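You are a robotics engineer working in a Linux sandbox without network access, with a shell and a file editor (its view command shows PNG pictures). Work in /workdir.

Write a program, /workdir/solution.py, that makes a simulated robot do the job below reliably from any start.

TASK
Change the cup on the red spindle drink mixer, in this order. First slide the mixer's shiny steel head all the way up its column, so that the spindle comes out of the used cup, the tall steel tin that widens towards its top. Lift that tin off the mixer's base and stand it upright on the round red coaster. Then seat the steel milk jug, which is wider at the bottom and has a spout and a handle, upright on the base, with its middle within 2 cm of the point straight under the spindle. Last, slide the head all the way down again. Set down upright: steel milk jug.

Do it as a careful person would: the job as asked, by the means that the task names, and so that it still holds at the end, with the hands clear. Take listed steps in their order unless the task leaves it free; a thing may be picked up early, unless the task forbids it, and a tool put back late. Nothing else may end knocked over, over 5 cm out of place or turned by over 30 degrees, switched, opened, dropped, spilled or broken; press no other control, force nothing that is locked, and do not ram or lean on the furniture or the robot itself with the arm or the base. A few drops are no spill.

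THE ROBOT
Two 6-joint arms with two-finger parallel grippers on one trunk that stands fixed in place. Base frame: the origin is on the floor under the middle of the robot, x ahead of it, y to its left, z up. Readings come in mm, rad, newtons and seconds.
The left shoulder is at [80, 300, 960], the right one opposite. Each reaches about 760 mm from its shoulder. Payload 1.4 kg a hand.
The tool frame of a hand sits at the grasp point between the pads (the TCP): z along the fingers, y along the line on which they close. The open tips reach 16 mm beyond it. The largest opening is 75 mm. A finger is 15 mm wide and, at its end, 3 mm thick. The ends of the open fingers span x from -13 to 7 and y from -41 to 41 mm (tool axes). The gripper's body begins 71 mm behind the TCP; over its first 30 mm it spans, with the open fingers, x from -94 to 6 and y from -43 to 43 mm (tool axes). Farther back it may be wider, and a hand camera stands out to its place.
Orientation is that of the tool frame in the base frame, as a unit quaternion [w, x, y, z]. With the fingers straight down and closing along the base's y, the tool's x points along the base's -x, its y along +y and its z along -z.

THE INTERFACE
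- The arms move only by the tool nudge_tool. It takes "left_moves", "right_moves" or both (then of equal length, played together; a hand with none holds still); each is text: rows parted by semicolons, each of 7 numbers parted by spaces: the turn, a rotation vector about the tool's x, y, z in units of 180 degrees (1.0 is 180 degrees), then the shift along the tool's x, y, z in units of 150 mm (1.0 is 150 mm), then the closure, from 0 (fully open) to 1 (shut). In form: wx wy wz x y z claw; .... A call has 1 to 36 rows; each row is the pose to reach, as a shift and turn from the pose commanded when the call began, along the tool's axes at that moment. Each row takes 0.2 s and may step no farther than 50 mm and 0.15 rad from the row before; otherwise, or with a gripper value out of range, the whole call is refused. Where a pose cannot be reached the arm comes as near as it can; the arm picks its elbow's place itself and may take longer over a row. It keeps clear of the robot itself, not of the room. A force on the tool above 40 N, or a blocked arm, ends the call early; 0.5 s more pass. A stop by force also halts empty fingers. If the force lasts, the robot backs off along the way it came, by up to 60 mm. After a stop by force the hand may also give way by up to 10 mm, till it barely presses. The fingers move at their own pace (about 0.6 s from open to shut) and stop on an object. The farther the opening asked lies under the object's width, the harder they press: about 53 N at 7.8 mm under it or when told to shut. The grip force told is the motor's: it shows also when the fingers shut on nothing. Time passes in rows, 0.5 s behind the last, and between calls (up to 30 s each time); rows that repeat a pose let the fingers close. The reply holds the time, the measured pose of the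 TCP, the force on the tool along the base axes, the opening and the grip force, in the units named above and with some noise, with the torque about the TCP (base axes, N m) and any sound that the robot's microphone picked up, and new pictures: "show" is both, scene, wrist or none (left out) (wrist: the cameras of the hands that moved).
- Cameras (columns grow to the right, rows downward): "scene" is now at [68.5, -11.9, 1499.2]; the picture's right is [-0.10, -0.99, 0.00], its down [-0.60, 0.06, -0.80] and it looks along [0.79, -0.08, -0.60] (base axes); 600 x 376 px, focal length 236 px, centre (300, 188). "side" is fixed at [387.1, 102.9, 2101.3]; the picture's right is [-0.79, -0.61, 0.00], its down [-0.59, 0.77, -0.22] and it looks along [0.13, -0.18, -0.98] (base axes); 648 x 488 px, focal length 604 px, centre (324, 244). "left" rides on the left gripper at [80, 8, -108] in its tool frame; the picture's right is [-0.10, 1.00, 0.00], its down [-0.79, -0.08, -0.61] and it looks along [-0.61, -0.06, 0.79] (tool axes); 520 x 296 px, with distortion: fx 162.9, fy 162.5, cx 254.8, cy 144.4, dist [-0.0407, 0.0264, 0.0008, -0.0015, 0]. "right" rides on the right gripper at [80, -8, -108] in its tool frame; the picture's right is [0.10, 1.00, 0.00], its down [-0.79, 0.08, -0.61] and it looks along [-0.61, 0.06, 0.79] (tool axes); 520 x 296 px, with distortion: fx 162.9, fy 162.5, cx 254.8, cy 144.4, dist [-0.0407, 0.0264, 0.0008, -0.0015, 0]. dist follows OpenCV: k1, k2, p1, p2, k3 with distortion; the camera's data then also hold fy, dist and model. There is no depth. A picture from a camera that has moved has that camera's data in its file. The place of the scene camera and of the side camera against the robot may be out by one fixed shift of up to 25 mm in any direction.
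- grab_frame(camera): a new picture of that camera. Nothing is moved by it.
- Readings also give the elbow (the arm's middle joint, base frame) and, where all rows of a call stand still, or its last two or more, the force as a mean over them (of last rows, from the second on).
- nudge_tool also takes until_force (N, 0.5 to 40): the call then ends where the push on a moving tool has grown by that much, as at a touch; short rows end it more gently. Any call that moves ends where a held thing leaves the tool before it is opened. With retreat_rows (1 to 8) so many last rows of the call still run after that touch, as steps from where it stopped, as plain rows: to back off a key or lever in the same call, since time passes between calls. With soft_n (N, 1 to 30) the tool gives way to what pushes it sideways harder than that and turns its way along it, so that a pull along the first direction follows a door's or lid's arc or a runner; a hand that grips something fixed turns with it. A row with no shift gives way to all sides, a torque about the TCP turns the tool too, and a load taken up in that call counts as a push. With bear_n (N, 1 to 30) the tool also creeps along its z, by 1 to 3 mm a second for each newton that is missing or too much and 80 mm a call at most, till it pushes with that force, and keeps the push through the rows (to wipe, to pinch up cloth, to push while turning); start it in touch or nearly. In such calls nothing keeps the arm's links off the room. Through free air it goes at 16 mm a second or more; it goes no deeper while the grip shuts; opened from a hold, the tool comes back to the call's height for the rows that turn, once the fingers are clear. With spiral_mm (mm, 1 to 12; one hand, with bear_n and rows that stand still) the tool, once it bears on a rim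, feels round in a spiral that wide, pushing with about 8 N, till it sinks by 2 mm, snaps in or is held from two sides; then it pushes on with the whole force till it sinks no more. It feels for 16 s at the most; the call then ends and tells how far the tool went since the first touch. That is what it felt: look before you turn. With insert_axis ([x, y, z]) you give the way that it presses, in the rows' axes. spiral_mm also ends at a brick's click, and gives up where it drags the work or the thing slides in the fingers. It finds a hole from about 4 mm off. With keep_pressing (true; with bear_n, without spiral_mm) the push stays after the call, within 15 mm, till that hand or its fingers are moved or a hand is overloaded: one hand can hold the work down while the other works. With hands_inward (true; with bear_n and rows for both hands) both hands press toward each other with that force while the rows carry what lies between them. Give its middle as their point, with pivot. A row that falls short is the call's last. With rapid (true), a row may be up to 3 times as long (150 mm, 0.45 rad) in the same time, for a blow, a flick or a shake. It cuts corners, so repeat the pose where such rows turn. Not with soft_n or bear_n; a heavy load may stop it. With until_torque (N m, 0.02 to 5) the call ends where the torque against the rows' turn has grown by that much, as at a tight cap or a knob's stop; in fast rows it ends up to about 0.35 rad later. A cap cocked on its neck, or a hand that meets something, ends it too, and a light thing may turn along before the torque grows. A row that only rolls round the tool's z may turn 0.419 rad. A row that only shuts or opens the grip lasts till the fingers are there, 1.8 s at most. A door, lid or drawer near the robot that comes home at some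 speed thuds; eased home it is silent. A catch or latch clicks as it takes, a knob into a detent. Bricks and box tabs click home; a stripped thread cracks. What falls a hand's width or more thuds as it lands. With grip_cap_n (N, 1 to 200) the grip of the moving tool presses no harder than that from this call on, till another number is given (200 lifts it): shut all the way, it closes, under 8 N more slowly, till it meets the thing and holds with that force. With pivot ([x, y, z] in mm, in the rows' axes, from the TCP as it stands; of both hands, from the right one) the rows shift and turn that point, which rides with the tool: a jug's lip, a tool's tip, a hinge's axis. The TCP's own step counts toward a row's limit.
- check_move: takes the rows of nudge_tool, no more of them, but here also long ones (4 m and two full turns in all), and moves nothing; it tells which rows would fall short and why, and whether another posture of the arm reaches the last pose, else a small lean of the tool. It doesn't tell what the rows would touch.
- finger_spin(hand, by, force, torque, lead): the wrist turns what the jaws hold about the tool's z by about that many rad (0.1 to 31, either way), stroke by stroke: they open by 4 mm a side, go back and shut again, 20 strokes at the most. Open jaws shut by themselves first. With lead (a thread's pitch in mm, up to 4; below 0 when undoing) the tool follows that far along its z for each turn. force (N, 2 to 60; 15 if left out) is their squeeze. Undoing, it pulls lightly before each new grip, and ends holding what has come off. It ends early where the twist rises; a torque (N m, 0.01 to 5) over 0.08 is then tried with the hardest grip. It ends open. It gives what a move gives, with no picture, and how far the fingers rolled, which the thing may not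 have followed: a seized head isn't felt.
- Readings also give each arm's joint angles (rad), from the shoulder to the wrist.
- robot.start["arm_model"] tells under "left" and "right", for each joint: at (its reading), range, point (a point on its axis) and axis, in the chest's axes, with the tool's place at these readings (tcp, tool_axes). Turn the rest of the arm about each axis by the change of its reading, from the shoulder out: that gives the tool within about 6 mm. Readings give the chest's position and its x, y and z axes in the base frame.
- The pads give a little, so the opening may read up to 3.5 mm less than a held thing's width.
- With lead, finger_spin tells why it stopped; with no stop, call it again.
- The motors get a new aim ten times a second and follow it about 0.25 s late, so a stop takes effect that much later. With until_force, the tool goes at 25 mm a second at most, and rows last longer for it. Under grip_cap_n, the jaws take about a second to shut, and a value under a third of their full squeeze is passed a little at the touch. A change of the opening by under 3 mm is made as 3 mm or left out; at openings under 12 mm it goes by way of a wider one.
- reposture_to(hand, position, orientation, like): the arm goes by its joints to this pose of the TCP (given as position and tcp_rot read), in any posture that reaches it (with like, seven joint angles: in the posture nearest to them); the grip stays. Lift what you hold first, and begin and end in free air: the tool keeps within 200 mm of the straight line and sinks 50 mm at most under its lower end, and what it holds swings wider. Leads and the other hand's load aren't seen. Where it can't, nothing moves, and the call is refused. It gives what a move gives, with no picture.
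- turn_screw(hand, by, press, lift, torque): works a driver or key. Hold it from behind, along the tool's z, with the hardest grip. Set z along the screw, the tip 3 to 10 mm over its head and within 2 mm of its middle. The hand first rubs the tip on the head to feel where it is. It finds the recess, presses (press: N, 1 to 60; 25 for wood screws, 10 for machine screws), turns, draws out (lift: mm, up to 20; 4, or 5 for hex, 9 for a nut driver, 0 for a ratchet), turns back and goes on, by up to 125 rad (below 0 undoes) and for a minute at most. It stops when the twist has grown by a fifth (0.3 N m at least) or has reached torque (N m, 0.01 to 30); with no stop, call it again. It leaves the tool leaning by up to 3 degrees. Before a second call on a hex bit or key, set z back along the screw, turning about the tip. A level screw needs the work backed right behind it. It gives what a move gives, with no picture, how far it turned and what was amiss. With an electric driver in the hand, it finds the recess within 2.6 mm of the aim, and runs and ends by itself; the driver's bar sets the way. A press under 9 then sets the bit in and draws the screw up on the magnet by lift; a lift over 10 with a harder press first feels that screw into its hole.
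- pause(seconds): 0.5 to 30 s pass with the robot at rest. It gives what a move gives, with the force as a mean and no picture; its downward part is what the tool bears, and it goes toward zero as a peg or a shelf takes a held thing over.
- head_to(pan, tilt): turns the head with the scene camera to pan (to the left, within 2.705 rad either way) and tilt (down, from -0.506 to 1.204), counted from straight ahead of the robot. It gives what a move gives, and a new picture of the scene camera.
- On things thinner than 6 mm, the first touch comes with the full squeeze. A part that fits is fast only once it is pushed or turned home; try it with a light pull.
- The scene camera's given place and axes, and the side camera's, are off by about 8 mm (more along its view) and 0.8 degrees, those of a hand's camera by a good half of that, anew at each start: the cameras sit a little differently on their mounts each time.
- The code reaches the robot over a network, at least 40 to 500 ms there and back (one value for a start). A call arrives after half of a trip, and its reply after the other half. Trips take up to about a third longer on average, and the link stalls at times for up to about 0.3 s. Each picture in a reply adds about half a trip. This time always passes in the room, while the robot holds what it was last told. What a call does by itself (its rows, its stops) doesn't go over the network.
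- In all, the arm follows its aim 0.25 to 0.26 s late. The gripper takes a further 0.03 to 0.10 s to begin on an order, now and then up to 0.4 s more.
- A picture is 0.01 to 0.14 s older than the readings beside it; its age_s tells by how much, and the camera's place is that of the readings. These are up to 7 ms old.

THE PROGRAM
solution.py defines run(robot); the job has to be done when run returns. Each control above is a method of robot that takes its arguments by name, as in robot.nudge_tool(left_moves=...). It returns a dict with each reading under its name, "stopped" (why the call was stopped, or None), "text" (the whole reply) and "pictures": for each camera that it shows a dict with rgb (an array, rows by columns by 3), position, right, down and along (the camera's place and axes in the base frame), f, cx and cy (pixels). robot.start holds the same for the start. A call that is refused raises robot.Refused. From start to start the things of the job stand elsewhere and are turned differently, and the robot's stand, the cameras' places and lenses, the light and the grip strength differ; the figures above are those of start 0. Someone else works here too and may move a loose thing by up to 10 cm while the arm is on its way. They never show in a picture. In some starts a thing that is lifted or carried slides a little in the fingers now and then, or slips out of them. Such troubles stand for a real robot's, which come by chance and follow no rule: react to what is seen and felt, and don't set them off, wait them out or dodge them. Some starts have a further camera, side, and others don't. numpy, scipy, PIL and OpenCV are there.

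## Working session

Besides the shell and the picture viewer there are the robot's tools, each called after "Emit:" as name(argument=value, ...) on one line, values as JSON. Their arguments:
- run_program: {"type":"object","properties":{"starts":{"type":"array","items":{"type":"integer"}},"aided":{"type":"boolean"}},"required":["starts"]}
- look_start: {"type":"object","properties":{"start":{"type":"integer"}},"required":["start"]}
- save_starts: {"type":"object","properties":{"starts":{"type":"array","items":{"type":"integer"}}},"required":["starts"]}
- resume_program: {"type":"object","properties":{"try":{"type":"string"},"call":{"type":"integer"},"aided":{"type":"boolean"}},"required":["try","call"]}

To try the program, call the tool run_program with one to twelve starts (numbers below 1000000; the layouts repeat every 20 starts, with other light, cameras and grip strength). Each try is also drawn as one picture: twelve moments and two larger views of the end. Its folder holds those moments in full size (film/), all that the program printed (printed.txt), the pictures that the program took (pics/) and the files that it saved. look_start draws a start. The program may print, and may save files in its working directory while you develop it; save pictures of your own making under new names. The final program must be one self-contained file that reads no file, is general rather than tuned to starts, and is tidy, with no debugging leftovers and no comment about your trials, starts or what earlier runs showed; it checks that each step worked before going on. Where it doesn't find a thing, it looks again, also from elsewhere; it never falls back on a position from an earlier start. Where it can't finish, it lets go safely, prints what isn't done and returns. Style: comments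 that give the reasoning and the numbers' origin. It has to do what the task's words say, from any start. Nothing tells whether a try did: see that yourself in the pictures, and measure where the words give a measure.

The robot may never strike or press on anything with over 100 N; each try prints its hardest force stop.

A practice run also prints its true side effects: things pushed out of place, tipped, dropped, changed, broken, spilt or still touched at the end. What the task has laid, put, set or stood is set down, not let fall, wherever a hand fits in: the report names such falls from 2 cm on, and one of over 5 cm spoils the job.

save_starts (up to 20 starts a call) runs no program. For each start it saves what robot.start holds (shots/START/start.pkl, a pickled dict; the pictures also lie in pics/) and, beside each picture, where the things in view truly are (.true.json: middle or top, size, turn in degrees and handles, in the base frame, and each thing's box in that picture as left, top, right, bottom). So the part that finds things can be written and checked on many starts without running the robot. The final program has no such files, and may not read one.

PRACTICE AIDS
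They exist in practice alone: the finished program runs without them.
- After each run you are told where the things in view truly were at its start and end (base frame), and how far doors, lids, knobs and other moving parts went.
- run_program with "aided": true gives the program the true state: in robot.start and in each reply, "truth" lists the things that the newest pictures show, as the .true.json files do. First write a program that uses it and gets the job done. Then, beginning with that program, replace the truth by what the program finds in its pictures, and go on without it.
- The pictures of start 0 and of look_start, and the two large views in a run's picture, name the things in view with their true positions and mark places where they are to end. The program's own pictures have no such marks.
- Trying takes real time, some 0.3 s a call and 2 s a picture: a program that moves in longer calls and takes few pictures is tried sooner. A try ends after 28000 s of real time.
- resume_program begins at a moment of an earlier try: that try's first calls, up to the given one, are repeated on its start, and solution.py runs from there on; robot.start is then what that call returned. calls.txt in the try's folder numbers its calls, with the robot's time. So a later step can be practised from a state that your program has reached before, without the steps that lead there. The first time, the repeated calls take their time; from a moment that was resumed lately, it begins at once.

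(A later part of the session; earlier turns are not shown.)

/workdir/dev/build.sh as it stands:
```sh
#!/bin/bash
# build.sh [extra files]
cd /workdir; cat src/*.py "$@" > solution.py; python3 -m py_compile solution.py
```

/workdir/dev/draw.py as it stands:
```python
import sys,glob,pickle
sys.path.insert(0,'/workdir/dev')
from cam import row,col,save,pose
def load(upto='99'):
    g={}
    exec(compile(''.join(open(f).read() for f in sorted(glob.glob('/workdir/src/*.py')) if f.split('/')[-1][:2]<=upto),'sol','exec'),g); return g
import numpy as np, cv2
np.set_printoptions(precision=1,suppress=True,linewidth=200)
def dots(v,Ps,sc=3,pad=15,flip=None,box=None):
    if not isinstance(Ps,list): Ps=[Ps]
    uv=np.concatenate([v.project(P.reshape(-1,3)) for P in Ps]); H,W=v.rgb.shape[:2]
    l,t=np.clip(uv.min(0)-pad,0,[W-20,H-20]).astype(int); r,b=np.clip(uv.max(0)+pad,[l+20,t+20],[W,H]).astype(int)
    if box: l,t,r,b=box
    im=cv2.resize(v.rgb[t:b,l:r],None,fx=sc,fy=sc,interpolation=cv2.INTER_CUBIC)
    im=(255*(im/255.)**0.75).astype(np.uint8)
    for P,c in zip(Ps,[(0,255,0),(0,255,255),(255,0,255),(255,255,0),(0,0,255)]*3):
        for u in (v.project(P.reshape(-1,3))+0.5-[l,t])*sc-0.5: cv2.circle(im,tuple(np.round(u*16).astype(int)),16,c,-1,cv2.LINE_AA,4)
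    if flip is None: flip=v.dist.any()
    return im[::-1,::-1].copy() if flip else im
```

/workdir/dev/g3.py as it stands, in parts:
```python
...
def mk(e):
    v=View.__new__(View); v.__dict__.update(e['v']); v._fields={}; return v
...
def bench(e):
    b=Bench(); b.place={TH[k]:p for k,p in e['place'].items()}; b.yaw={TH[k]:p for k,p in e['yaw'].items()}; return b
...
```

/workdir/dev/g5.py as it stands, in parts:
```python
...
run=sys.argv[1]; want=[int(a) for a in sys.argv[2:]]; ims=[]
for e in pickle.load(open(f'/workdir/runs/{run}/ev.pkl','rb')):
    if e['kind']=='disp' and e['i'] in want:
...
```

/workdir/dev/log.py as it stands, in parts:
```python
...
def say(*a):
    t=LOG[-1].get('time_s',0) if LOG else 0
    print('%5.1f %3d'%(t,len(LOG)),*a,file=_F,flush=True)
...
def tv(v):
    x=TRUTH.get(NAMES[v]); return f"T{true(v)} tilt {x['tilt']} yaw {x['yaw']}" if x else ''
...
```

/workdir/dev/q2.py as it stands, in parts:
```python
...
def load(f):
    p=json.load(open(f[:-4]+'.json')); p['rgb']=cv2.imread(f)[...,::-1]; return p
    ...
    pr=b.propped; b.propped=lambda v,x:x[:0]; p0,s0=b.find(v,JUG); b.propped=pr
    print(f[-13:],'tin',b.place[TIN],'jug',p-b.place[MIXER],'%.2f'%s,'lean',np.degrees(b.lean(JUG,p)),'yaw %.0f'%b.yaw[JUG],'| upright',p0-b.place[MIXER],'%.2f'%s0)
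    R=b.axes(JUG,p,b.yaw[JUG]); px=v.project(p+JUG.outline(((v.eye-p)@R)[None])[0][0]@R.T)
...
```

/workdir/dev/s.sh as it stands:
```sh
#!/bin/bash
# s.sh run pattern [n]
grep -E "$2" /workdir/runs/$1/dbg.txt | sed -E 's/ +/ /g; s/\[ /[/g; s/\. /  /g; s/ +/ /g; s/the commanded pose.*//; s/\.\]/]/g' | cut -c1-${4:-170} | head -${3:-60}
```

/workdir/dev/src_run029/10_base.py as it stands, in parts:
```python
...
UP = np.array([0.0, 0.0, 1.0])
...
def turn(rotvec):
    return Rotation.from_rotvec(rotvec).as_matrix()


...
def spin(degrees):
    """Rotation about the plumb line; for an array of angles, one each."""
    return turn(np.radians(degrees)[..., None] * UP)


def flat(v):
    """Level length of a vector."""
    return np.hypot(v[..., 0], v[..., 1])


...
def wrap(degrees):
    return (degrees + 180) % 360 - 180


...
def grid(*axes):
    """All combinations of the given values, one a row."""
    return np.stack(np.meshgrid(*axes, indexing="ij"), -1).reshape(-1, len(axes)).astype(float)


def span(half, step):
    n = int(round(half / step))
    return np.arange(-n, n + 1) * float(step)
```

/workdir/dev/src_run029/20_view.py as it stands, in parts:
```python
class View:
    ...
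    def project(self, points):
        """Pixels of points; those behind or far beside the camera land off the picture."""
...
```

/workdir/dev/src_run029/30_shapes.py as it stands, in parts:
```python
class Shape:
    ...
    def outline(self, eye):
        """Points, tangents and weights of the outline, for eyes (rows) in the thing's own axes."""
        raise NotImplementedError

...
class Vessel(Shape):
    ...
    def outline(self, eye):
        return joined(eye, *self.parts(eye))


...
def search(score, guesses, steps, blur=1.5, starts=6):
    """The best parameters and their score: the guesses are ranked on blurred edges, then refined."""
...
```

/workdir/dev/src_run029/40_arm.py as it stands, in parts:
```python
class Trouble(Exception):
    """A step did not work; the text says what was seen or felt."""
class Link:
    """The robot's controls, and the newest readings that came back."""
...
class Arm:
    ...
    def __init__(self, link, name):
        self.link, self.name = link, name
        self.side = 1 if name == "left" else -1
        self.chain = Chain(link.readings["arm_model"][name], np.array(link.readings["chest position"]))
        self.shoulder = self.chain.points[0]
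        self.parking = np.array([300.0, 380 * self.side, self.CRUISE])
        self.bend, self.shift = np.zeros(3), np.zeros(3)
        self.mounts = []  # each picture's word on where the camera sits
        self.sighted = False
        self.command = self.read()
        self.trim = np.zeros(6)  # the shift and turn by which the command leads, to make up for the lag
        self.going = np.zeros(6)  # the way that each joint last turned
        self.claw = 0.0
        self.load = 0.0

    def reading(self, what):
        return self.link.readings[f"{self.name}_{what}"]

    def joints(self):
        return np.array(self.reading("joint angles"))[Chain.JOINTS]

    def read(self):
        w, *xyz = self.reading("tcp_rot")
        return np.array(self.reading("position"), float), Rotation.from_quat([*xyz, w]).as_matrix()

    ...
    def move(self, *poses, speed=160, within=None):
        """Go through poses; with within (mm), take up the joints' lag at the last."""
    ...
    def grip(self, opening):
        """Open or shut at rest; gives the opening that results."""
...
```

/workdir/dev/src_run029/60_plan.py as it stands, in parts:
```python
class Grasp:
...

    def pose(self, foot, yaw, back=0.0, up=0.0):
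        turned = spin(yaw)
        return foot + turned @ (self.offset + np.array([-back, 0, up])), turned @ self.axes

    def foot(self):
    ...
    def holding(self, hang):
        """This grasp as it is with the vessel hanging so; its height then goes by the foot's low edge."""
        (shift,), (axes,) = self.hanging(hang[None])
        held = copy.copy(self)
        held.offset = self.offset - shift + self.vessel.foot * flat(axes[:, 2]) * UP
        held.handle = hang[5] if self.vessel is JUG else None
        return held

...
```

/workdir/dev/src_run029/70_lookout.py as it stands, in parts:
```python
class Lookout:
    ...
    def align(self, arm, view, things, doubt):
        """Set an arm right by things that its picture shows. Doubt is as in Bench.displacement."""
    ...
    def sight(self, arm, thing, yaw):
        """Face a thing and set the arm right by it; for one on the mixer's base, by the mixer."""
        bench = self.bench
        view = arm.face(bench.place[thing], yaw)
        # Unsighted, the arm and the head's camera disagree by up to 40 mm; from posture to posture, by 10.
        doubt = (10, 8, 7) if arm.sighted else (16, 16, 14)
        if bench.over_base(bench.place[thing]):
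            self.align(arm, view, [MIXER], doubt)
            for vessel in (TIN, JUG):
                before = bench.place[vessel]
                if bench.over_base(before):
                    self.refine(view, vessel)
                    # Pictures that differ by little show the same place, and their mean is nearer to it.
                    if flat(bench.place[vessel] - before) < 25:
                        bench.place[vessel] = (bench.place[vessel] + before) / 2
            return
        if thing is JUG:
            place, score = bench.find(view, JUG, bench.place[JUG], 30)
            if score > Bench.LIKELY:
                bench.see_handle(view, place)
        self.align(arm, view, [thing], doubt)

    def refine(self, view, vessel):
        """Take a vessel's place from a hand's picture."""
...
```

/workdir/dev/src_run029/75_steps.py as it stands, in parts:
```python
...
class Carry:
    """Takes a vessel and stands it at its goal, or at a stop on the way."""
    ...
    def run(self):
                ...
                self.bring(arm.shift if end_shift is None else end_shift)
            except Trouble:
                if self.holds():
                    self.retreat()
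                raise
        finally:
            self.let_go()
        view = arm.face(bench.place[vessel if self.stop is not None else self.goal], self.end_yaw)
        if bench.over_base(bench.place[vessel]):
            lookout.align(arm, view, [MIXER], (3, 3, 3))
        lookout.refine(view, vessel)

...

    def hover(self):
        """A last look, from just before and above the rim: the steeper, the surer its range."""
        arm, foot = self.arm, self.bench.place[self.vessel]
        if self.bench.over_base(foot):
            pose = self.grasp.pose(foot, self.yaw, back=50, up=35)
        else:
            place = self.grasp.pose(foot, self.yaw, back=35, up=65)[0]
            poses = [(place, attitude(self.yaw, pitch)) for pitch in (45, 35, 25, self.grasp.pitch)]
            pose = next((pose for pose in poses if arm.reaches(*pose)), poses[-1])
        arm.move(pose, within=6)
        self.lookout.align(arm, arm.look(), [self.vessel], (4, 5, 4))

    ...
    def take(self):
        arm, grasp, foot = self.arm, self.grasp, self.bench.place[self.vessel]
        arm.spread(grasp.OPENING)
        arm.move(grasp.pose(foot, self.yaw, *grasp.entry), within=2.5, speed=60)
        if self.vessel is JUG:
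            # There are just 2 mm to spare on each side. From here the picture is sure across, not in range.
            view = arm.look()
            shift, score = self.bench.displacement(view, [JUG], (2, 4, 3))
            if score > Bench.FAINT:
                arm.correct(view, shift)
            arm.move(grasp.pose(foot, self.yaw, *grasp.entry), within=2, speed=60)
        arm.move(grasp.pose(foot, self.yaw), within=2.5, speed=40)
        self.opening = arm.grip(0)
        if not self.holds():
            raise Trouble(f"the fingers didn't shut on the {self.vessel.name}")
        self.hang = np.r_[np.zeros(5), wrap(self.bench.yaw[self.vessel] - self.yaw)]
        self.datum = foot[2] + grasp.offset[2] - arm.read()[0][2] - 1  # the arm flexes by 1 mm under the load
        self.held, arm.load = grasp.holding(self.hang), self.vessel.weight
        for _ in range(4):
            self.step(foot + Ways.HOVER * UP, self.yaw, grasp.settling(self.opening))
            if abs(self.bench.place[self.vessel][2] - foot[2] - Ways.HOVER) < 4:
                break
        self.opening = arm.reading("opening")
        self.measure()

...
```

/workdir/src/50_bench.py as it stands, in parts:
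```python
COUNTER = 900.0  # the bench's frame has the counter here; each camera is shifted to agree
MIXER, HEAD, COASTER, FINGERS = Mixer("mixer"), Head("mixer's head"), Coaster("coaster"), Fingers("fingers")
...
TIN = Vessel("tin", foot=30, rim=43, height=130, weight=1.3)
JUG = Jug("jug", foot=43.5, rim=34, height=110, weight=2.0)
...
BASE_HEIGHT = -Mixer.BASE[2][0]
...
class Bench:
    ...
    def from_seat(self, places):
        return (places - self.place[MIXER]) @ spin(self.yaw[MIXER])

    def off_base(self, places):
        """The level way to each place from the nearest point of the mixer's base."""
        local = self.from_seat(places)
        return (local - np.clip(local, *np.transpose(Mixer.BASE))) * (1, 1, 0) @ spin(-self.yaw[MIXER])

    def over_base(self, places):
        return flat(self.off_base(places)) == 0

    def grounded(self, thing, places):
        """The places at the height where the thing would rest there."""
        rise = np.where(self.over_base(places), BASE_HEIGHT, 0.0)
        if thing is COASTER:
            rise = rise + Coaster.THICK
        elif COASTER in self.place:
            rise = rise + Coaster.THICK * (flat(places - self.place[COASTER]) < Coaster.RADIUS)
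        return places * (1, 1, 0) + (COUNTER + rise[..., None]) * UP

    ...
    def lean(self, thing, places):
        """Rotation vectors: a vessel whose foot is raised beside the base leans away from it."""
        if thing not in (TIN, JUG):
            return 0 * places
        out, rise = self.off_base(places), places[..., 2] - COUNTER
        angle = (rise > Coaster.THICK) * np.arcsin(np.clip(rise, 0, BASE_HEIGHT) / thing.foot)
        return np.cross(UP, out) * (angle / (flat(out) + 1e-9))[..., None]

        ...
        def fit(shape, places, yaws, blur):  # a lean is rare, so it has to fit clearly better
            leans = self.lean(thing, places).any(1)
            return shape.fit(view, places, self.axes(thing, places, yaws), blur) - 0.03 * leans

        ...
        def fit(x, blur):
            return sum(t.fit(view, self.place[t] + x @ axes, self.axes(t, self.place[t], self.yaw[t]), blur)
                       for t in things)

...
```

View /tmp/o.png

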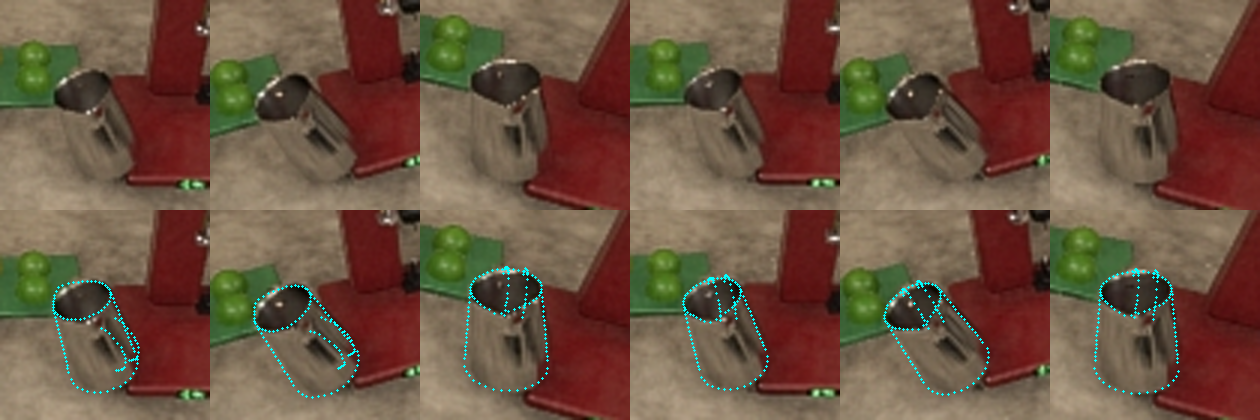

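```bash
cd /workdir; python3 - <<'E'
def sub(p,*pairs):
    s=open(p).read()
    for a,b in pairs:
        assert s.count(a)==1,(p,a,s.count(a))
        s=s.replace(a,b)
    open(p,'w').write(s)
sub('src/70_lookout.py',
('''        """Face a thing and set the arm right by it; for one on the mixer's base, by the mixer."""
''','''        """Face a thing and set the arm right by it; for one on the mixer's base or close to it, by the mixer."""
'''),
('''        if bench.over_base(bench.place[thing]):
            self.align(arm, view, [MIXER], doubt)
            for vessel in (TIN, JUG):
                before = bench.place[vessel]
                if bench.over_base(before):
                    self.refine(view, vessel)
                    # Pictures that differ by little show the same place, and their mean is nearer to it.
                    if flat(bench.place[vessel] - before) < 25:
                        bench.place[vessel] = (bench.place[vessel] + before) / 2
            return
''','''        if bench.by_base(thing):
            self.align(arm, view, [MIXER], doubt)
            for vessel in (TIN, JUG):
                before = bench.place[vessel]
                if vessel is thing or bench.over_base(before):
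                    self.refine(view, vessel)
                    # Pictures that differ by little show the same place, and their mean is nearer to it.
                    off = bench.place[vessel] - before
                    if flat(off) < 25 and abs(off[2]) < 3:
                        bench.place[vessel] = before + off / 2
            return
'''))
sub('src/50_bench.py',
('''    def grounded(self, thing, places):
''','''    def by_base(self, thing):
        """On the base, or so near it that a vessel which seems upright may be leaning on its edge."""
        return flat(self.off_base(self.place[thing])) < JUG.foot + 20

    def grounded(self, thing, places):
'''))
sub('src/75_steps.py',
('''        if bench.over_base(bench.place[vessel]):
            lookout.align(arm, view, [MIXER], (3, 3, 3))
''','''        if bench.by_base(vessel):
            lookout.align(arm, view, [MIXER], (3, 3, 3))
'''),
('''    def hover(self):
        """A last look, from just before and above the rim: the steeper, the surer its range."""
        arm, foot = self.arm, self.bench.place[self.vessel]
        if self.bench.over_base(foot):
            pose = self.grasp.pose(foot, self.yaw, back=50, up=35)
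        else:
            place = self.grasp.pose(foot, self.yaw, back=35, up=65)[0]
''','''    def lean(self):
        """That of the standing vessel, in the hand's level axes: about the way ahead, and about that aside."""
        return self.bench.lean(self.vessel, self.bench.place[self.vessel]) @ spin(self.yaw)

    def pose(self, back=0.0, up=0.0):
        """At the standing vessel. The hand rolls with a lean, but keeps its pitch for the sake of its low camera."""
        turned, roll = spin(self.yaw), turn(self.lean() * (1, 0, 0))
        way = turn(self.lean()) @ self.grasp.offset + roll @ (-back, 0, up)
        return self.bench.place[self.vessel] + turned @ way, turned @ roll @ self.grasp.axes

    def hover(self):
        """A last look, from just before and above the rim: the steeper, the surer its range."""
        arm = self.arm
        if self.bench.over_base(self.bench.place[self.vessel]):
            pose = self.pose(back=50, up=35)
        else:
            place = self.pose(back=35, up=65)[0]
'''),
('''        arm.move(grasp.pose(foot, self.yaw, *grasp.entry), within=2.5, speed=60)
''','''        arm.move(self.pose(*grasp.entry), within=2.5, speed=60)
'''),
('''            arm.move(grasp.pose(foot, self.yaw, *grasp.entry), within=2, speed=60)
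        arm.move(grasp.pose(foot, self.yaw), within=2.5, speed=40)
''','''            arm.move(self.pose(*grasp.entry), within=2, speed=60)
        arm.move(self.pose(), within=2.5, speed=40)
'''),
('''        self.hang = np.r_[np.zeros(5), wrap(self.bench.yaw[self.vessel] - self.yaw)]
        self.datum = foot[2] + grasp.offset[2] - arm.read()[0][2] - 1  # the arm flexes by 1 mm under the load
        self.held, arm.load = grasp.holding(self.hang), self.vessel.weight
''','''        self.hang = np.r_[np.zeros(4), np.degrees(self.lean()[1]), wrap(self.bench.yaw[self.vessel] - self.yaw)]
        self.datum = self.pose()[0][2] - arm.read()[0][2] - 1  # the arm flexes by 1 mm under the load
        self.held, arm.load = grasp.holding(self.hang), self.vessel.weight
        if self.lean().any():
            foot = foot * (1, 1, 0) + (COUNTER + BASE_HEIGHT) * UP  # it is stood upright over the edge
'''))
sub('src/60_plan.py',
('''    def pose(self, foot, yaw, back=0.0, up=0.0):
        turned = spin(yaw)
        return foot + turned @ (self.offset + np.array([-back, 0, up])), turned @ self.axes
''','''    def pose(self, foot, yaw):
        turned = spin(yaw)
        return foot + turned @ self.offset, turned @ self.axes
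'''))
E
sed -n 61,140p dev/log.py; grep -n "\.pose(" src/*.py | grep -v "arm.pose()\|self.pose()"
```

```text
after(Bench,'see_handle',lambda s,r,v,p:say('  YAW %.0f'%s.yaw[JUG],'margin %.3f'%-s.belief[7:-6].max(),tv(JUG)))
after(Lookout,'align',lambda s,r,arm,view,things,doubt:say('  align',arm.name,'shift',arm.shift,'bend',np.degrees(arm.bend),'true shift',arm.shift+s.bench.place[things[0]]-true(things[0]),'mount',np.median(arm.mounts,0)))
after(Lookout,'watch',lambda s,r,*a:r and say('!! WATCH saw a move',*[f"{t.name} {s.bench.place[t][:2]} {tv(t)}" for t in (TIN,JUG,COASTER)]))
after(Lookout,'refine',lambda *a:0); after(Lookout,'sight',lambda *a:0)
after(Carry,'follow',lambda s,r,*a:say('PLAN',s.vessel.name,s.arm.name,int(np.sign(round(s.grasp.offset[1]))),s.grasp.pitch,s.yaw,s.stop,s.end_yaw,'spare',s.plan.spare,'cost %.0f/%.0f'%(s.plan.spent,s.plan.cost)))
def _st(msg):
    def f(s,r,*a,**k):
        arm=s.arm; foot,yaw=s.held.foot(); m=s.bench.place[MIXER]-true(MIXER)
        say('  '+msg,'foot',foot-m,'op',arm.reading('opening'),'trim',arm.trim[:3],tv(s.vessel))
    return f
for n in ('hover','let_go','retreat'): after(Carry,n,_st(n))
_step=Carry.step
def step(s,foot,yaw,give=1.0):
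    try: _step(s,foot,yaw,give)
    except Trouble as e:
        say('!! TROUBLE in step',e); e.told=1; raise
    finally:
        f=s.held.foot()[0]; m=s.bench.place[MIXER]-true(MIXER)
        say('  step foot',f-m,'op',s.arm.reading('opening'),'miss',foot-f,'trim',s.arm.trim[:3],'go',''.join('-0+'[int(g)+1] for g in s.arm.going),tv(s.vessel))
Carry.step=step
after(Carry,'measure',lambda s,r:say('  HANG',s.hang,'bend',np.degrees(s.arm.bend),'handle %.0f'%(s.held.foot()[1]+s.hang[5]),tv(s.vessel)))
after(Carry,'bring',lambda s,r,sh:say('  AIM',s.target(s.held.foot()[1])-s.bench.place[MIXER]+true(MIXER),'true goal',true(s.goal)))
after(Carry,'take',lambda *a:0)
after(Lookout,'align_held',lambda s,r,arm,v,foot,axes:say('  HELD shift',arm.shift,'was mid',foot[0]+axes[0][:,2]*v.height/2-s.bench.place[MIXER]+true(MIXER),tv(v)))
after(Arm,'grip',lambda s,r,o:say('  grip',o,r,s.reading('gripper_force'),tv(TIN),tv(JUG)))
_look=Arm.look
def look(self,holding=None):
    v=_look(self,holding); keep('look',v,arm=self.name,pose=self.pose(),shift=self.shift,bend=self.bend,held=holding is not None); return v
Arm.look=look
_play=Arm.play
def play(self,commands):
    try: _play(self,commands)
    finally: LOG[-1]['command']=self.command
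    if len(commands)==36 and self.claw==1 and self.load==0:
        h=TRUTH.get('mixer head',{}); say('  stroke z %.1f'%self.read()[0][2],h.get('now'),'mixer',true(MIXER),TRUTH.get('drink mixer',{}).get('tilt'),TRUTH.get('drink mixer',{}).get('yaw'))
Arm.play=play
after(Slide,'run',lambda s,r:say('SLID',s.up,s.bench.head_lift(),TRUTH.get('mixer head',{}).get('now')))
_run=run
def run(robot):
    t=_time.process_time()
    try: _run(robot)
    except Exception: say(traceback.format_exc()); raise
    finally:
        if TRUTH:
            j=np.array(TRUTH[NAMES[JUG]]['centre'])-true(MIXER)
            say('END tin',(true(TIN)-true(COASTER))[:2],'jug axis',(true(JUG)-true(MIXER))[:2],'box',j[:2],'worst %.1f'%max(flat(j),flat(true(JUG)-true(MIXER))),'head',TRUTH['mixer head']['now'],'cpu %.0f'%(_time.process_time()-t))
        pickle.dump([{k:v for k,v in r.items() if k!='pictures' or 'scene' in (v or {})} for r in LOG],open('log.pkl','wb')); pickle.dump(EV,open('ev.pkl','wb'))
src/60_plan.py:75:        place, axes = self.pose(feet, yaws)
src/60_plan.py:185:        slack = grasp.arm.slack(*grasp.pose(lifted + 10 * UP, self.yaws)) - spare
src/75_steps.py:152:            pose = self.pose(back=50, up=35)
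src/75_steps.py:154:            place = self.pose(back=35, up=65)[0]
src/75_steps.py:167:        arm.move(self.pose(*grasp.entry), within=2.5, speed=60)
src/75_steps.py:174:            arm.move(self.pose(*grasp.entry), within=2, speed=60)
src/75_steps.py:204:            arm.inch(*self.held.pose(foot, yaw))
```

```bash
cd /workdir; cat > dev/e_drop.py <<'E'


# practice only: let a vessel go over the base's edge once, to try the recovery
_step2=Carry.step; _DROP={}
def step2(s,foot,yaw,give=1.0):
    if not _DROP:
        rng=np.random.default_rng(int(abs(s.arm.joints()).sum()*1e4))
        _DROP.update({JUG:rng.uniform(12,46),TIN:rng.uniform(0,20) if rng.random()<TIN_SHARE else None})
    _step2(s,foot,yaw,give)
    gap=flat(s.bench.off_base(s.bench.place[s.vessel])); g=_DROP[s.vessel]
    if g is not None and give==1.0 and foot[2]>COUNTER+25 and ((0<gap<g) if s.vessel is JUG else (g<gap<33)):
        _DROP[s.vessel]=None
        s.arm.grip(min(s.opening+6,75)); s.arm.grip(0)
        say('!! TEST DROP',s.vessel.name,'gap %.0f'%gap,'op',s.arm.reading('opening'),tv(s.vessel))
        raise Trouble('test drop')
Carry.step=step2
TIN_SHARE=0.6
E
cat > dev/e_res.py <<'E'


_li=Link.__init__
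def _li2(s,robot):
    _li(s,robot)
    if 'arm_model' not in s.readings: s.readings['arm_model']=ARM_MODEL
Link.__init__=_li2
E
python3 - <<'E'
import pickle,glob
f=sorted(glob.glob('/workdir/shots/*/start.pkl'))[0]
d=pickle.load(open(f,'rb'))
import json
open('/workdir/dev/e_res.py','a').write('ARM_MODEL='+repr(json.loads(json.dumps(d['arm_model'],default=lambda a:a.tolist())))+'\n')
E
dev/build.sh dev/log.py dev/e_res.py; sed -n 226,238p runs/029_start224/calls.txt
```

```text
226 502.7 s nudge_tool
227 502.8 s grab_frame
228 508.8 s nudge_tool
229 510.8 s nudge_tool
230 512.2 s nudge_tool
231 513.8 s nudge_tool
232 515.3 s nudge_tool
233 517.6 s nudge_tool
234 518.6 s nudge_tool
235 520.5 s nudge_tool
236 523.1 s nudge_tool
237 524.5 s nudge_tool
238 527.6 s nudge_tool
```

Emit:
resume_program(try="029_start224", call=238, aided=true)

```text
start 224: the program ran to its end; ended at 810 s after 137 calls; force stops 0; side effects: none; picture: runs/030_start224/film.png
truly, at the start (base frame, mm): mixer head middle [684.0, -190.0, 1215.0], slid to -0.0 (shut 0.0, open 120.0); mixing tin middle [670.0, -190.0, 985.0], turned 0.0 degrees; cork coaster middle [549.0, 314.0, 902.0], turned 12.0 degrees; steel milk jug middle [531.0, 86.0, 955.0], turned 0.0 degrees; drink mixer base top [670.0, -190.0, 920.0], turned -90.0 degrees; mixer spindle middle [670.0, -190.0, 1038.0], turned to 0.0 degrees (shut 0.0, open 360.0); drink mixer middle [705.0, -190.0, 1116.0], turned -90.0 degrees; rocks glass middle [780.0, 210.0, 943.0], turned 0.0 degrees; garnish drawer middle [692.0, 24.0, 751.0], slid to 0.0 (shut 0.0, open 400.0); rocks glass middle [800.0, 430.0, 943.0], turned 0.0 degrees
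truly, at the end (base frame, mm): mixer head middle [684.0, -190.0, 1215.0], slid to -0.0 (shut 0.0, open 120.0); mixing tin middle [550.0, 312.0, 970.0], turned 49.0 degrees; cork coaster middle [549.0, 314.0, 902.0], turned 12.0 degrees; steel milk jug middle [679.0, -184.0, 975.0], turned -3.0 degrees; drink mixer base top [670.0, -190.0, 920.0], turned -90.0 degrees
truly, parts that move: mixer head slides from 0 (shut) to 120 (open) mm: -0 at the start, -0 to 120 on the way, -0 at the end; mixer spindle turns from 0 (shut) to 360 (open) degrees: 0 at the start, 0 to 0 on the way, -0 at the end; garnish drawer slides from 0 (shut) to 400 (open) mm: 0 at the start, 0 to 0 on the way, 0 at the end; press ram slides from 0 (shut) to 75 (open) mm: -0 at the start, -0 to -0 on the way, -0 at the end; mixer speed knob turns from 0 (shut) to 120 (open) degrees: 0 at the start, 0 to 0 on the way, 0 at the end
Trouble: the fingers didn't shut on the jug.
Trouble: the right hand is held up 11 mm from its aim.
Done.
```

```bash
cd /workdir; dev/s.sh 030_start224 'jug|JUG|PLAN|hover|grip|step|HANG|TROUBLE|YAW|let_go|END' 130 175 | awk '$2>20' | cut -c1-175 | head -75
```

```text
578.1 24 PLAN jug left 0 12 -50.0 [707.9 -32.8 900 ] -10.0 spare 6 cost 522/2879
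584.2 26 find jug 45 [691.5 -94.5 913 ] 0.27 err [-10.6 -12.2 18 ] T[649.2 -74.5 895 ] tilt 20 yaw 9.0
584.2 26 YAW 120 margin 0.001 T[649.2 -74.5 895 ] tilt 20 yaw 9.0
584.2 26 PLAN jug left 0 12 -50.0 [707.9 -32.8 900 ] -10.0 spare 6 cost 483/2790
590.2 28 find jug 45 [692.2 -96 913.6] 0.28 err [-9.9 -13.7 18.6] T[649.2 -74.5 895 ] tilt 20 yaw 9.0
590.2 28 YAW -126 margin 0.019 T[649.2 -74.5 895 ] tilt 20 yaw 9.0
593.6 30 disp ['jug'] [5.3 1.7 -3.3] 0.17
593.6 30 find jug 110 [746 -191.8 920 ] 0.22 err [43.9 -109.4 25 ] T[649.2 -74.5 895 ] tilt 20 yaw 9.0
593.6 30 hover foot [620.6 -22.9 979 ] op 75.1 trim [0 0 0] T[649.2 -74.5 895 ] tilt 20 yaw 9.0
597.7 33 disp ['jug'] [-4.7 -2.9 -0 ] 0.27
608.1 41 grip 0 74.1 48.8 T[550 312 905] tilt 0 yaw 49.0 T[648.2 -74.2 895 ] tilt 20 yaw 8.0
608.1 41 !! TROUBLE in take the fingers didn't shut on the jug
610.5 43 grip 75.0 75.1 0.1 T[550 312 905] tilt 0 yaw 49.0 T[648.2 -74.2 895 ] tilt 20 yaw 8.0
613.1 44 !! MOVED steel milk jug [-6 7 -2] yaw 16.0 tilt 18 L [-67.7 61.4 83.7] R [-415 -303.7 153.9]
613.1 44 let_go foot [584.5 -22.3 939.5] op 75.1 trim [0 0 0] T[642.6 -69.4 892 ] tilt 18 yaw 16.0
619.5 47 YAW -144 margin 0.020 T[642.6 -69.4 892 ] tilt 18 yaw 16.0
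619.5 47 SURVEY frame [52.9 -7.8 0 ] yaw 0.2 lift 120 tin [602 325] e[-0.9 20.8] jug [691.5 -93.8] e[-4 -16.5] coaster [589.5 314 ] e[-12.4 7.8] jugyaw -144
619.5 47 PLAN jug right 0 20 20.0 None 10.0 spare 6 cost 523/523
628.5 49 find jug 45 [696 -90.2 912.2] 0.23 err [0.5 -13 20.2] T[642.6 -69.4 892 ] tilt 18 yaw 16.0
628.5 49 YAW -138 margin 0.010 T[642.6 -69.4 892 ] tilt 18 yaw 16.0
628.5 49 PLAN jug right 0 20 30.0 None 10.0 spare 6 cost 540/540
637.1 53 find jug 45 [694.8 -90.5 911.9] 0.20 err [-0.8 -13.3 19.9] T[642.6 -69.4 892 ] tilt 18 yaw 16.0
637.1 53 YAW -36 margin 0.003 T[642.6 -69.4 892 ] tilt 18 yaw 16.0
641.4 56 disp ['jug'] [1.2 3 -1.9] 0.22
641.4 56 hover foot [578.4 -73.9 978.7] op 74.8 trim [-1.9 6.9 -4 ] T[642.6 -69.4 892 ] tilt 18 yaw 16.0
646.1 59 disp ['jug'] [1.5 -2.1 4 ] 0.19
655.2 66 !! TROUBLE in take the right hand is held up 11 mm from its aim
657.7 68 grip 75.0 74.8 0.0 T[550 312 905] tilt 0 yaw 49.0 T[641.7 -69.7 892 ] tilt 18 yaw 17.0
660.3 69 let_go foot [598.5 -106.1 958.4] op 74.8 trim [0 0 0] T[641.7 -69.7 892 ] tilt 18 yaw 17.0
666.3 72 YAW -144 margin 0.007 T[641.7 -69.7 892 ] tilt 18 yaw 17.0
666.3 72 SURVEY frame [52.9 -7.8 0 ] yaw 0.2 lift 120 tin [602 325] e[-0.9 20.8] jug [694.2 -91.2] e[-0.4 -13.8] coaster [589.5 314 ] e[-12.4 7.8] jugyaw -144
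666.3 72 PLAN jug right 0 20 20.0 None 10.0 spare 6 cost 523/523
674.8 74 find jug 45 [688.2 -97.8 913.5] 0.24 err [-6.4 -20.3 21.5] T[641.7 -69.7 892 ] tilt 18 yaw 17.0
674.8 74 YAW -138 margin 0.006 T[641.7 -69.7 892 ] tilt 18 yaw 17.0
674.8 74 PLAN jug right 0 20 30.0 None 10.0 spare 6 cost 540/540
683.2 78 find jug 45 [694.2 -90 912.3] 0.15 err [-0.4 -12.5 20.3] T[641.7 -69.7 892 ] tilt 18 yaw 17.0
683.2 78 YAW -48 margin 0.001 T[641.7 -69.7 892 ] tilt 18 yaw 17.0
686.0 80 disp ['jug'] [-1 2.3 6.5] 0.21
686.0 80 hover foot [576.5 -79 970.5] op 74.8 trim [0 0 0] T[641.7 -69.7 892 ] tilt 18 yaw 17.0
690.5 83 disp ['jug'] [-0.2 1 -5.1] 0.22
696.8 87 grip 0 71.1 51.1 T[550 312 905] tilt 0 yaw 49.0 T[642.6 -69.4 893 ] tilt 18 yaw 16.0
699.8 88 step foot [642.2 -86.6 939.5] op 71.1 miss [-2.3 2.1 -9.5] trim [-0.3 1.7 0.2] go ---+-+ T[648.8 -79.9 932 ] tilt 8 yaw 18.0
701.0 89 step foot [640.7 -85.6 924 ] op 71.1 miss [-0.8 1.2 6 ] trim [0.7 2.9 -8.9] go -+-+-+ T[648.8 -78.9 916 ] tilt 9 yaw 18.0
702.1 90 step foot [640.5 -84.7 927.5] op 71.1 miss [-0.6 0.3 2.5] trim [-2.1 2.4 6.4] go ---+-+ T[648.8 -78.9 919 ] tilt 9 yaw 18.0
702.1 91 HANG [0 0.9 1.2 -1.3 8.3 -72.6] bend [0.6 3.6 1.6] handle -42 T[648.8 -78.9 919 ] tilt 9 yaw 18.0
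707.6 92 step foot [638.7 -100.3 925.6] op 71.1 miss [1.4 -0 4.4] trim [-3.5 3.8 4.8] go +-+-++ T[647.2 -95.2 916 ] tilt 9 yaw 8.0
711.5 94 step foot [640.6 -114.3 928.5] op 71.1 miss [-0.6 -0.7 1.5] trim [-4.3 3.1 5.9] go +-+-++ T[649 -111.2 920 ] tilt 9 yaw -3.0
713.5 95 step foot [639.6 -128.7 929.2] op 71.1 miss [0.4 -1.3 0.8] trim [-4.1 1.9 6.5] go +-+-++ T[647.2 -126.2 921 ] tilt 9 yaw -10.0
715.0 96 step foot [639.9 -146.4 930.2] op 71.1 miss [0.1 1.4 -0.2] trim [-2.8 -0.3 6.4] go --+-++ T[645.3 -141.7 923 ] tilt 8 yaw -12.0
716.4 97 step foot [644.9 -159.7 929.4] op 71.1 miss [-1.1 -0.3 0.6] trim [-3.6 0.8 6.7] go --+--- T[650.3 -154.7 922 ] tilt 8 yaw -12.0
717.8 98 step foot [655.8 -172.2 934.6] op 71.1 miss [-1.7 -1 -4.6] trim [-0.3 1.8 -3.2] go -+---- T[660.2 -168.2 930 ] tilt 8 yaw -10.0
720.0 99 step foot [665.4 -182.8 932.9] op 71.1 miss [0.9 -0.1 -2.9] trim [0.4 1.6 -5.2] go -+---- T[670 -177.4 927 ] tilt 8 yaw -2.0
721.0 101 HANG [0.9 1.2 2.1 -0.5 8.1 -74.4] bend [1 3.3 1.7] handle -64 T[670 -177.4 927 ] tilt 8 yaw -2.0
726.6 103 step foot [659.8 -181.2 924 ] op 71.1 miss [6.7 -1.6 6 ] trim [2.4 0.1 -2.5] go -+-+-- T[669 -179.4 915 ] tilt 10 yaw -2.0
727.8 104 step foot [660 -181.8 924.1] op 71.1 miss [6.5 -1 5.9] trim [6 -2.1 3.7] go -+--+- T[669 -179.4 915 ] tilt 10 yaw -2.0
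729.0 105 step foot [660.1 -181.9 924 ] op 71.1 miss [6.4 -0.8 6 ] trim [8.5 -3 8.2] go -+--+- T[669 -179.4 915 ] tilt 10 yaw -2.0
730.2 106 step foot [660.3 -182.1 924.4] op 71.1 miss [6.2 -0.7 5.6] trim [10.8 -3.8 12.5] go -+--+- T[669 -179.4 915 ] tilt 11 yaw -2.0
731.3 107 step foot [660.8 -182.2 924.3] op 71.1 miss [5.8 -0.6 5.7] trim [12.9 -4.7 16.8] go -+--+- T[669 -179.4 915 ] tilt 11 yaw -2.0
732.5 108 step foot [662.9 -181.1 922.2] op 71.1 miss [-2.1 -1 -2.9] trim [8 -6.1 21.6] go --+-+- T[670 -179.4 914 ] tilt 9 yaw -2.0
733.7 109 step foot [663.4 -181.1 921.3] op 71.1 miss [-2.6 -1.1 -4.1] trim [7 -6.6 18.6] go --+-+- T[670 -179.4 914 ] tilt 8 yaw -2.0
736.6 111 !! MOVED steel milk jug [-6 -4 -3] yaw -3.0 tilt 0 L [-429.5 573 139 ] R [-11.5 3.3 61.1]
736.6 111 grip 75.0 75.1 0.0 T[550 312 905] tilt 0 yaw 49.0 T[663 -183.2 920 ] tilt 0 yaw -3.0
739.2 112 let_go foot [601.3 -193 956 ] op 75.1 trim [0 0 0] T[663 -183.2 920 ] tilt 0 yaw -3.0
741.0 114 find jug 45 [713.3 -190.4 920 ] 0.38 err [-2.6 0.6 0 ] T[663 -183.2 920 ] tilt 0 yaw -3.0
741.0 114 YAW -10 margin 0.027 T[663 -183.2 920 ] tilt 0 yaw -3.0
746.8 117 YAW -4 margin 0.024 T[663 -183.2 920 ] tilt 0 yaw -3.0
746.8 117 SURVEY frame [52.9 -7.8 0 ] yaw 0.2 lift 120 tin [602 325] e[-0.9 20.8] jug [713.3 -190.4] e[-2.6 0.6] coaster [589.5 314 ] e[-12.4 7.8] jugyaw -4
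752.6 119 find jug 45 [714.3 -190.4 920 ] 0.41 err [-1.6 0.6 0 ] T[663 -183.2 920 ] tilt 0 yaw -3.0
752.6 119 YAW -10 margin 0.041 T[663 -183.2 920 ] tilt 0 yaw -3.0
765.9 126 grip 0 9.9 51.2 T[550 312 905] tilt 0 yaw 49.0 T[663 -183.2 920 ] tilt 0 yaw -3.0
800.9 133 grip 45 44.5 0.0 T[550 312 905] tilt 0 yaw 49.0 T[663 -183.2 920 ] tilt 0 yaw -3.0
809.5 137 YAW -4 margin 0.060 T[663 -183.2 920 ] tilt 0 yaw -3.0
809.5 137 SURVEY frame [52.9 -7.8 0 ] yaw 0.2 lift 0 tin [602 325] e[-0.9 20.8] jug [713.8 -190.4] e[-2.1 0.6] coaster [589.5 314 ] e[-12.4 7.8] jugyaw -4
809.5 137 END tin [1 -2] jug axis [-7 6.8] box [9 6] worst 10.8 head -0.0 cpu 61
```

```bash
cd /workdir; cat dev/g3.py | head -40; python3 - <<'E'
import pickle
EV=pickle.load(open('/workdir/runs/030_start224/ev.pkl','rb'))
print([ (e['kind'],e['i']) for e in EV if e['kind']!='look'][:40])
print(EV[20]['T']['steel milk jug'])
E
```

```text
from draw import *
g=load('79'); globals().update({k:v for k,v in g.items() if not k.startswith('__')})
def mk(e):
    v=View.__new__(View); v.__dict__.update(e['v']); v._fields={}; return v
TH={t.name:t for t in (TIN,JUG,MIXER,HEAD,COASTER)}
def bench(e):
    b=Bench(); b.place={TH[k]:p for k,p in e['place'].items()}; b.yaw={TH[k]:p for k,p in e['yaw'].items()}; return b
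if __name__=='__main__':
  for f in sorted(glob.glob('/workdir/runs/016_*/ev.pkl')):
    for e in pickle.load(open(f,'rb')):
        if e['kind']=='disp' and e['things']==['coaster']:
            r=bench(e).displacement(mk(e),[COASTER],e['doubt']); print(f[-14:-7],e['r'][0],'%.2f'%e['r'][1],'->',r[0]-e['r'][0],'%.2f'%r[1])
[('disp', 2), ('disp', 4), ('disp', 7), ('disp', 22), ('disp', 26), ('refine', 26), ('disp', 28), ('refine', 28), ('disp', 30), ('disp', 33), ('disp', 49), ('refine', 49), ('disp', 51), ('disp', 53), ('refine', 53), ('disp', 56), ('disp', 59), ('disp', 74), ('refine', 74), ('disp', 76), ('disp', 78), ('refine', 78), ('disp', 80), ('disp', 83), ('disp', 114), ('refine', 114), ('disp', 119), ('refine', 119), ('disp', 122)]
{'name': 'steel milk jug', 'centre': [658.0, -65.0, 963.0], 'size': [125.0, 86.0, 110.0], 'yaw': 16.0, 'tilt': 18, 'foot_top_z': [892.0, 1034.0], 'handles': [[716.0, -43.0, 972.0]]}
```

```bash
cd /workdir; cat > dev/q3.py <<'E'
from g3 import *
run=sys.argv[1]; ims=[]
for e in pickle.load(open(f'/workdir/runs/{run}/ev.pkl','rb')):
    if (e['kind']=='refine' and e['thing']=='jug' or e['kind']=='disp' and e['things']==['jug']) and str(e['i']) in sys.argv[2:]:
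        v=mk(e); b=bench(e); T=e['T']['steel milk jug']
        p=e['r'][0] if e['kind']=='refine' else b.place[JUG]+e['r'][0]
        l=b.lean(JUG,p if e['kind']=='refine' else b.place[JUG])
        def sc(x,blur): return JUG.fit(v,p+x[:,:3],turn(l+np.radians(x[:,3:6]*(1,1,0)))@spin(x[:,5]),blur)
        x,s=search(sc,grid(span(9,3),span(9,3),span(4,4),span(6,3),span(6,3),[T['yaw']]),(2,2,2,1.5,1.5,3),1)
        print(e['i'],e['kind'],'est',b.from_seat(p),np.degrees(l),'%.2f'%e['r'][1],'| free',b.from_seat(p+x[:3]),np.degrees(l)[:2]+x[3:5],'yaw %.0f'%x[5],'%.2f'%s,'| T',T['tilt'],T['yaw'],np.subtract(T['centre'],e['T']['drink mixer base']['top']))
        R=turn(l+np.radians(x[3:6]*(1,1,0)))@spin(x[5]); pl=p+x[:3]
        c=v.project(pl+55*UP).astype(int); x0=int(np.clip(c[0]-75,0,370)); y0=int(np.clip(c[1]-75,0,146))
        ims.append(np.asarray(dots(v,[pl+JUG.outline(((v.eye-pl)@R)[None])[0][0]@R.T],sc=2,box=(x0,y0,x0+150,y0+150))))
n=(len(ims)+1)//2; ims+=[0*ims[0]]*(2*n-len(ims))
cv2.imwrite('/tmp/o.png',np.vstack([np.hstack(ims[:n]),np.hstack(ims[n:])])[...,::-1])
E
python3 dev/q3.py 030_start224 26 30 33 49 53 56 59 83
```

```text
26 refine est [-31.  103.4  -7. ] [-17.4  -0.1   0. ] 0.27 | free [-14.5  92.4 -14.5] [-18.5   1. ] yaw 10 0.40 | T 20 9.0 [ -5. 118.  44.]
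30 disp est [-25.6 105.8 -10.4] [-17.3  -0.1   0. ] 0.17 | free [-21.7  95.8  -6.4] [-20.7  -0.5] yaw 16 0.30 | T 20 9.0 [ -5. 118.  44.]
33 disp est [-35.6 101.3  -7.1] [-17.3  -0.1   0. ] 0.27 | free [-24.2  92.7  -1.1] [-21.8  -3.1] yaw 14 0.40 | T 20 9.0 [ -5. 118.  44.]
49 refine est [-26.5 107.7  -7.8] [-16.2  -0.1   0. ] 0.23 | free [-26.  106.7  -7.3] [-17.7  -1.2] yaw 32 0.27 | T 18 16.0 [-12. 125.  43.]
53 refine est [-27.7 107.4  -8.1] [-15.8  -0.1   0. ] 0.20 | free [-14.1 123.4 -16.6] [-23.   13.1] yaw 11 0.29 | T 18 16.0 [-12. 125.  43.]
56 disp est [-27.  109.7  -9.6] [-16.3  -0.1   0. ] 0.22 | free [-34.  104.2  -2.6] [-24.6   8.2] yaw 34 0.35 | T 18 16.0 [-12. 125.  43.]
59 disp est [-26.8 104.6  -3.8] [-16.3  -0.1   0. ] 0.19 | free [-22.2 109.1  -3.3] [-14.4  -1.2] yaw 14 0.44 | T 18 16.0 [-12. 125.  43.]
83 disp est [-29.9 106.7 -12.5] [-16.8  -0.1   0. ] 0.22 | free [-21.9 114.7 -12. ] [-13.8  -3.1] yaw 24 0.36 | T 18 17.0 [-13. 125.  43.]
```

View /tmp/o.png

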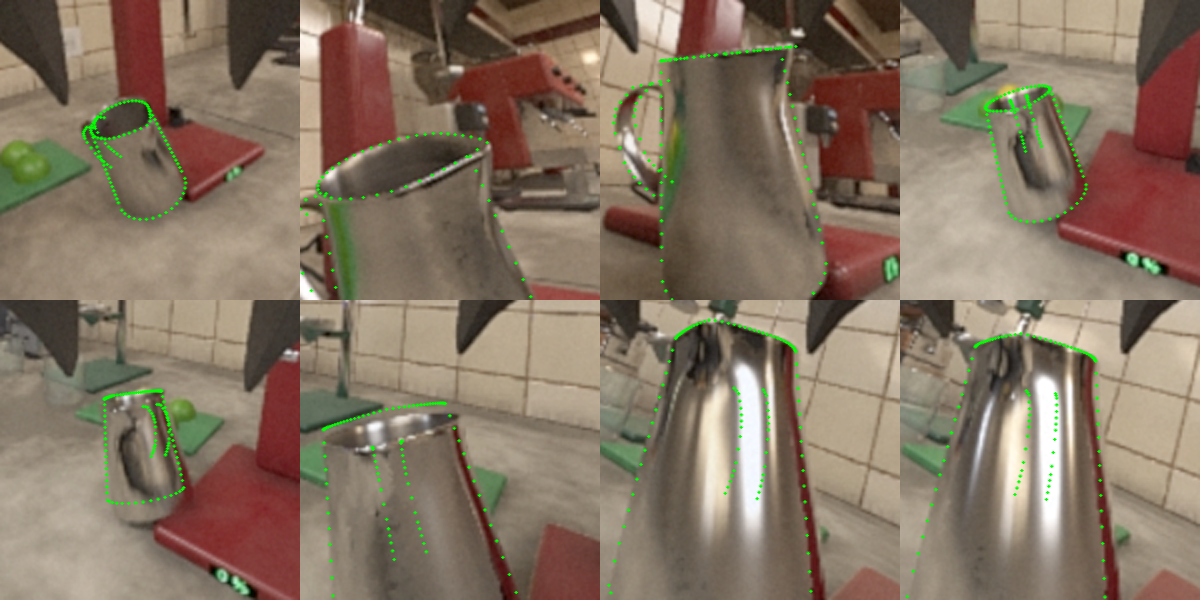

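```bash
cd /workdir; python3 - <<'E'
import pickle,numpy as np
from scipy.spatial.transform import Rotation as R
np.set_printoptions(precision=1,suppress=True,linewidth=220)
L=pickle.load(open('runs/030_start224/log.pkl','rb'))
for k in range(96,110):
    r=L[k]
    if 'command' not in r: continue
    w,*v=r['right_tcp_rot']; A=R.from_quat([*v,w]).as_matrix()
    p,a=r['command']
    t=[t for t in r['truth'] if 'jug' in t['name']][0]
    print(k+1,np.array(r['right_position']),'lead',p-r['right_position'],np.degrees(R.from_matrix(a@A.T).as_rotvec()),'pitch %.1f'%np.degrees(np.arcsin(-A[2,2])),'F',np.array(r['right_contact_force']),np.round(np.array(r['right_joint angles'])*1000).astype(int),t['centre'],t['tilt'])
E
```

```text
97 [ 653.7 -153.4 1049.6] lead [ 0.2  1.8 29.8] [ 1.1 -4.5 -0. ] pitch 16.4 F [ 4.6  2.7 -1.1] [ 323  513    0 1412  -51 1901  122] [666.0, -158.0, 987.0] 8
98 [ 663.1 -165.8 1055.2] lead [ 3.9  2.5 18.9] [ 0.5 -3.6  0.4] pitch 15.8 F [-6.1 -1.  -3.2] [ 281  522    0 1389  -54 1829   87] [676.0, -171.0, 994.0] 8
99 [ 673.7 -174.2 1053. ] lead [ 5.   2.4 18.3] [ 0.5 -3.8  0.5] pitch 16.3 F [-9.2 -1.5 -4.5] [ 222  548    0 1354  -47 1646   14] [686.0, -178.0, 992.0] 8
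103 [ 675.5 -176.6 1043.3] lead [ 7.5  0.2 24.1] [ 0.5 -4.9 -0.2] pitch 18.2 F [-8.6 -2.1 -2.9] [ 213  569    0 1332  -10 1628    9] [685.0, -180.0, 981.0] 10
104 [ 676.  -177.  1043.6] lead [10.9 -1.8 30.3] [ 0.6 -6.6 -0.9] pitch 18.3 F [-8.8 -1.9 -3.2] [ 213  571    0 1326   -5 1628    7] [685.0, -180.0, 982.0] 10
105 [ 676.1 -177.3 1043.5] lead [13.4 -2.6 34.9] [ 0.6 -7.8 -1.2] pitch 18.3 F [-9.8 -0.5 -3.1] [ 213  571    0 1325   -7 1630    7] [685.0, -180.0, 982.0] 10
106 [ 676.3 -177.3 1043.9] lead [15.6 -3.5 39. ] [ 0.8 -9.  -1.6] pitch 18.3 F [-6.8 -1.  -0.8] [ 213  572    0 1321   -2 1632    7] [685.0, -180.0, 982.0] 11
107 [ 676.5 -177.2 1043.9] lead [17.7 -4.4 43.3] [  1.  -10.1  -1.7] pitch 18.3 F [-8.  -0.4 -0.7] [ 215  572    0 1321   -3 1637    7] [685.0, -180.0, 982.0] 11
108 [ 675.  -177.  1042.5] lead [12.2 -5.5 44.9] [ 1.  -9.8 -1.5] pitch 16.4 F [-0.6  1.1  1.1] [ 215  555    0 1382  -80 1637    7] [686.0, -180.0, 980.0] 9
109 [ 674.7 -177.2 1041.5] lead [11.4 -5.9 41.5] [ 0.8 -9.2 -1.5] pitch 15.9 F [-1.9  0.9  1.4] [ 215  552    0 1398  -99 1637    7] [686.0, -180.0, 979.0] 8
110 [ 673.5 -176.6 1038.8] lead [ 1.2 -0.6  2.7] [-0.1 -0.7 -0.2] pitch 16.6 F [-1.  -0.7 -1.3] [ 215  553    0 1398  -89 1632    9] [685.0, -180.0, 978.0] 9
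```

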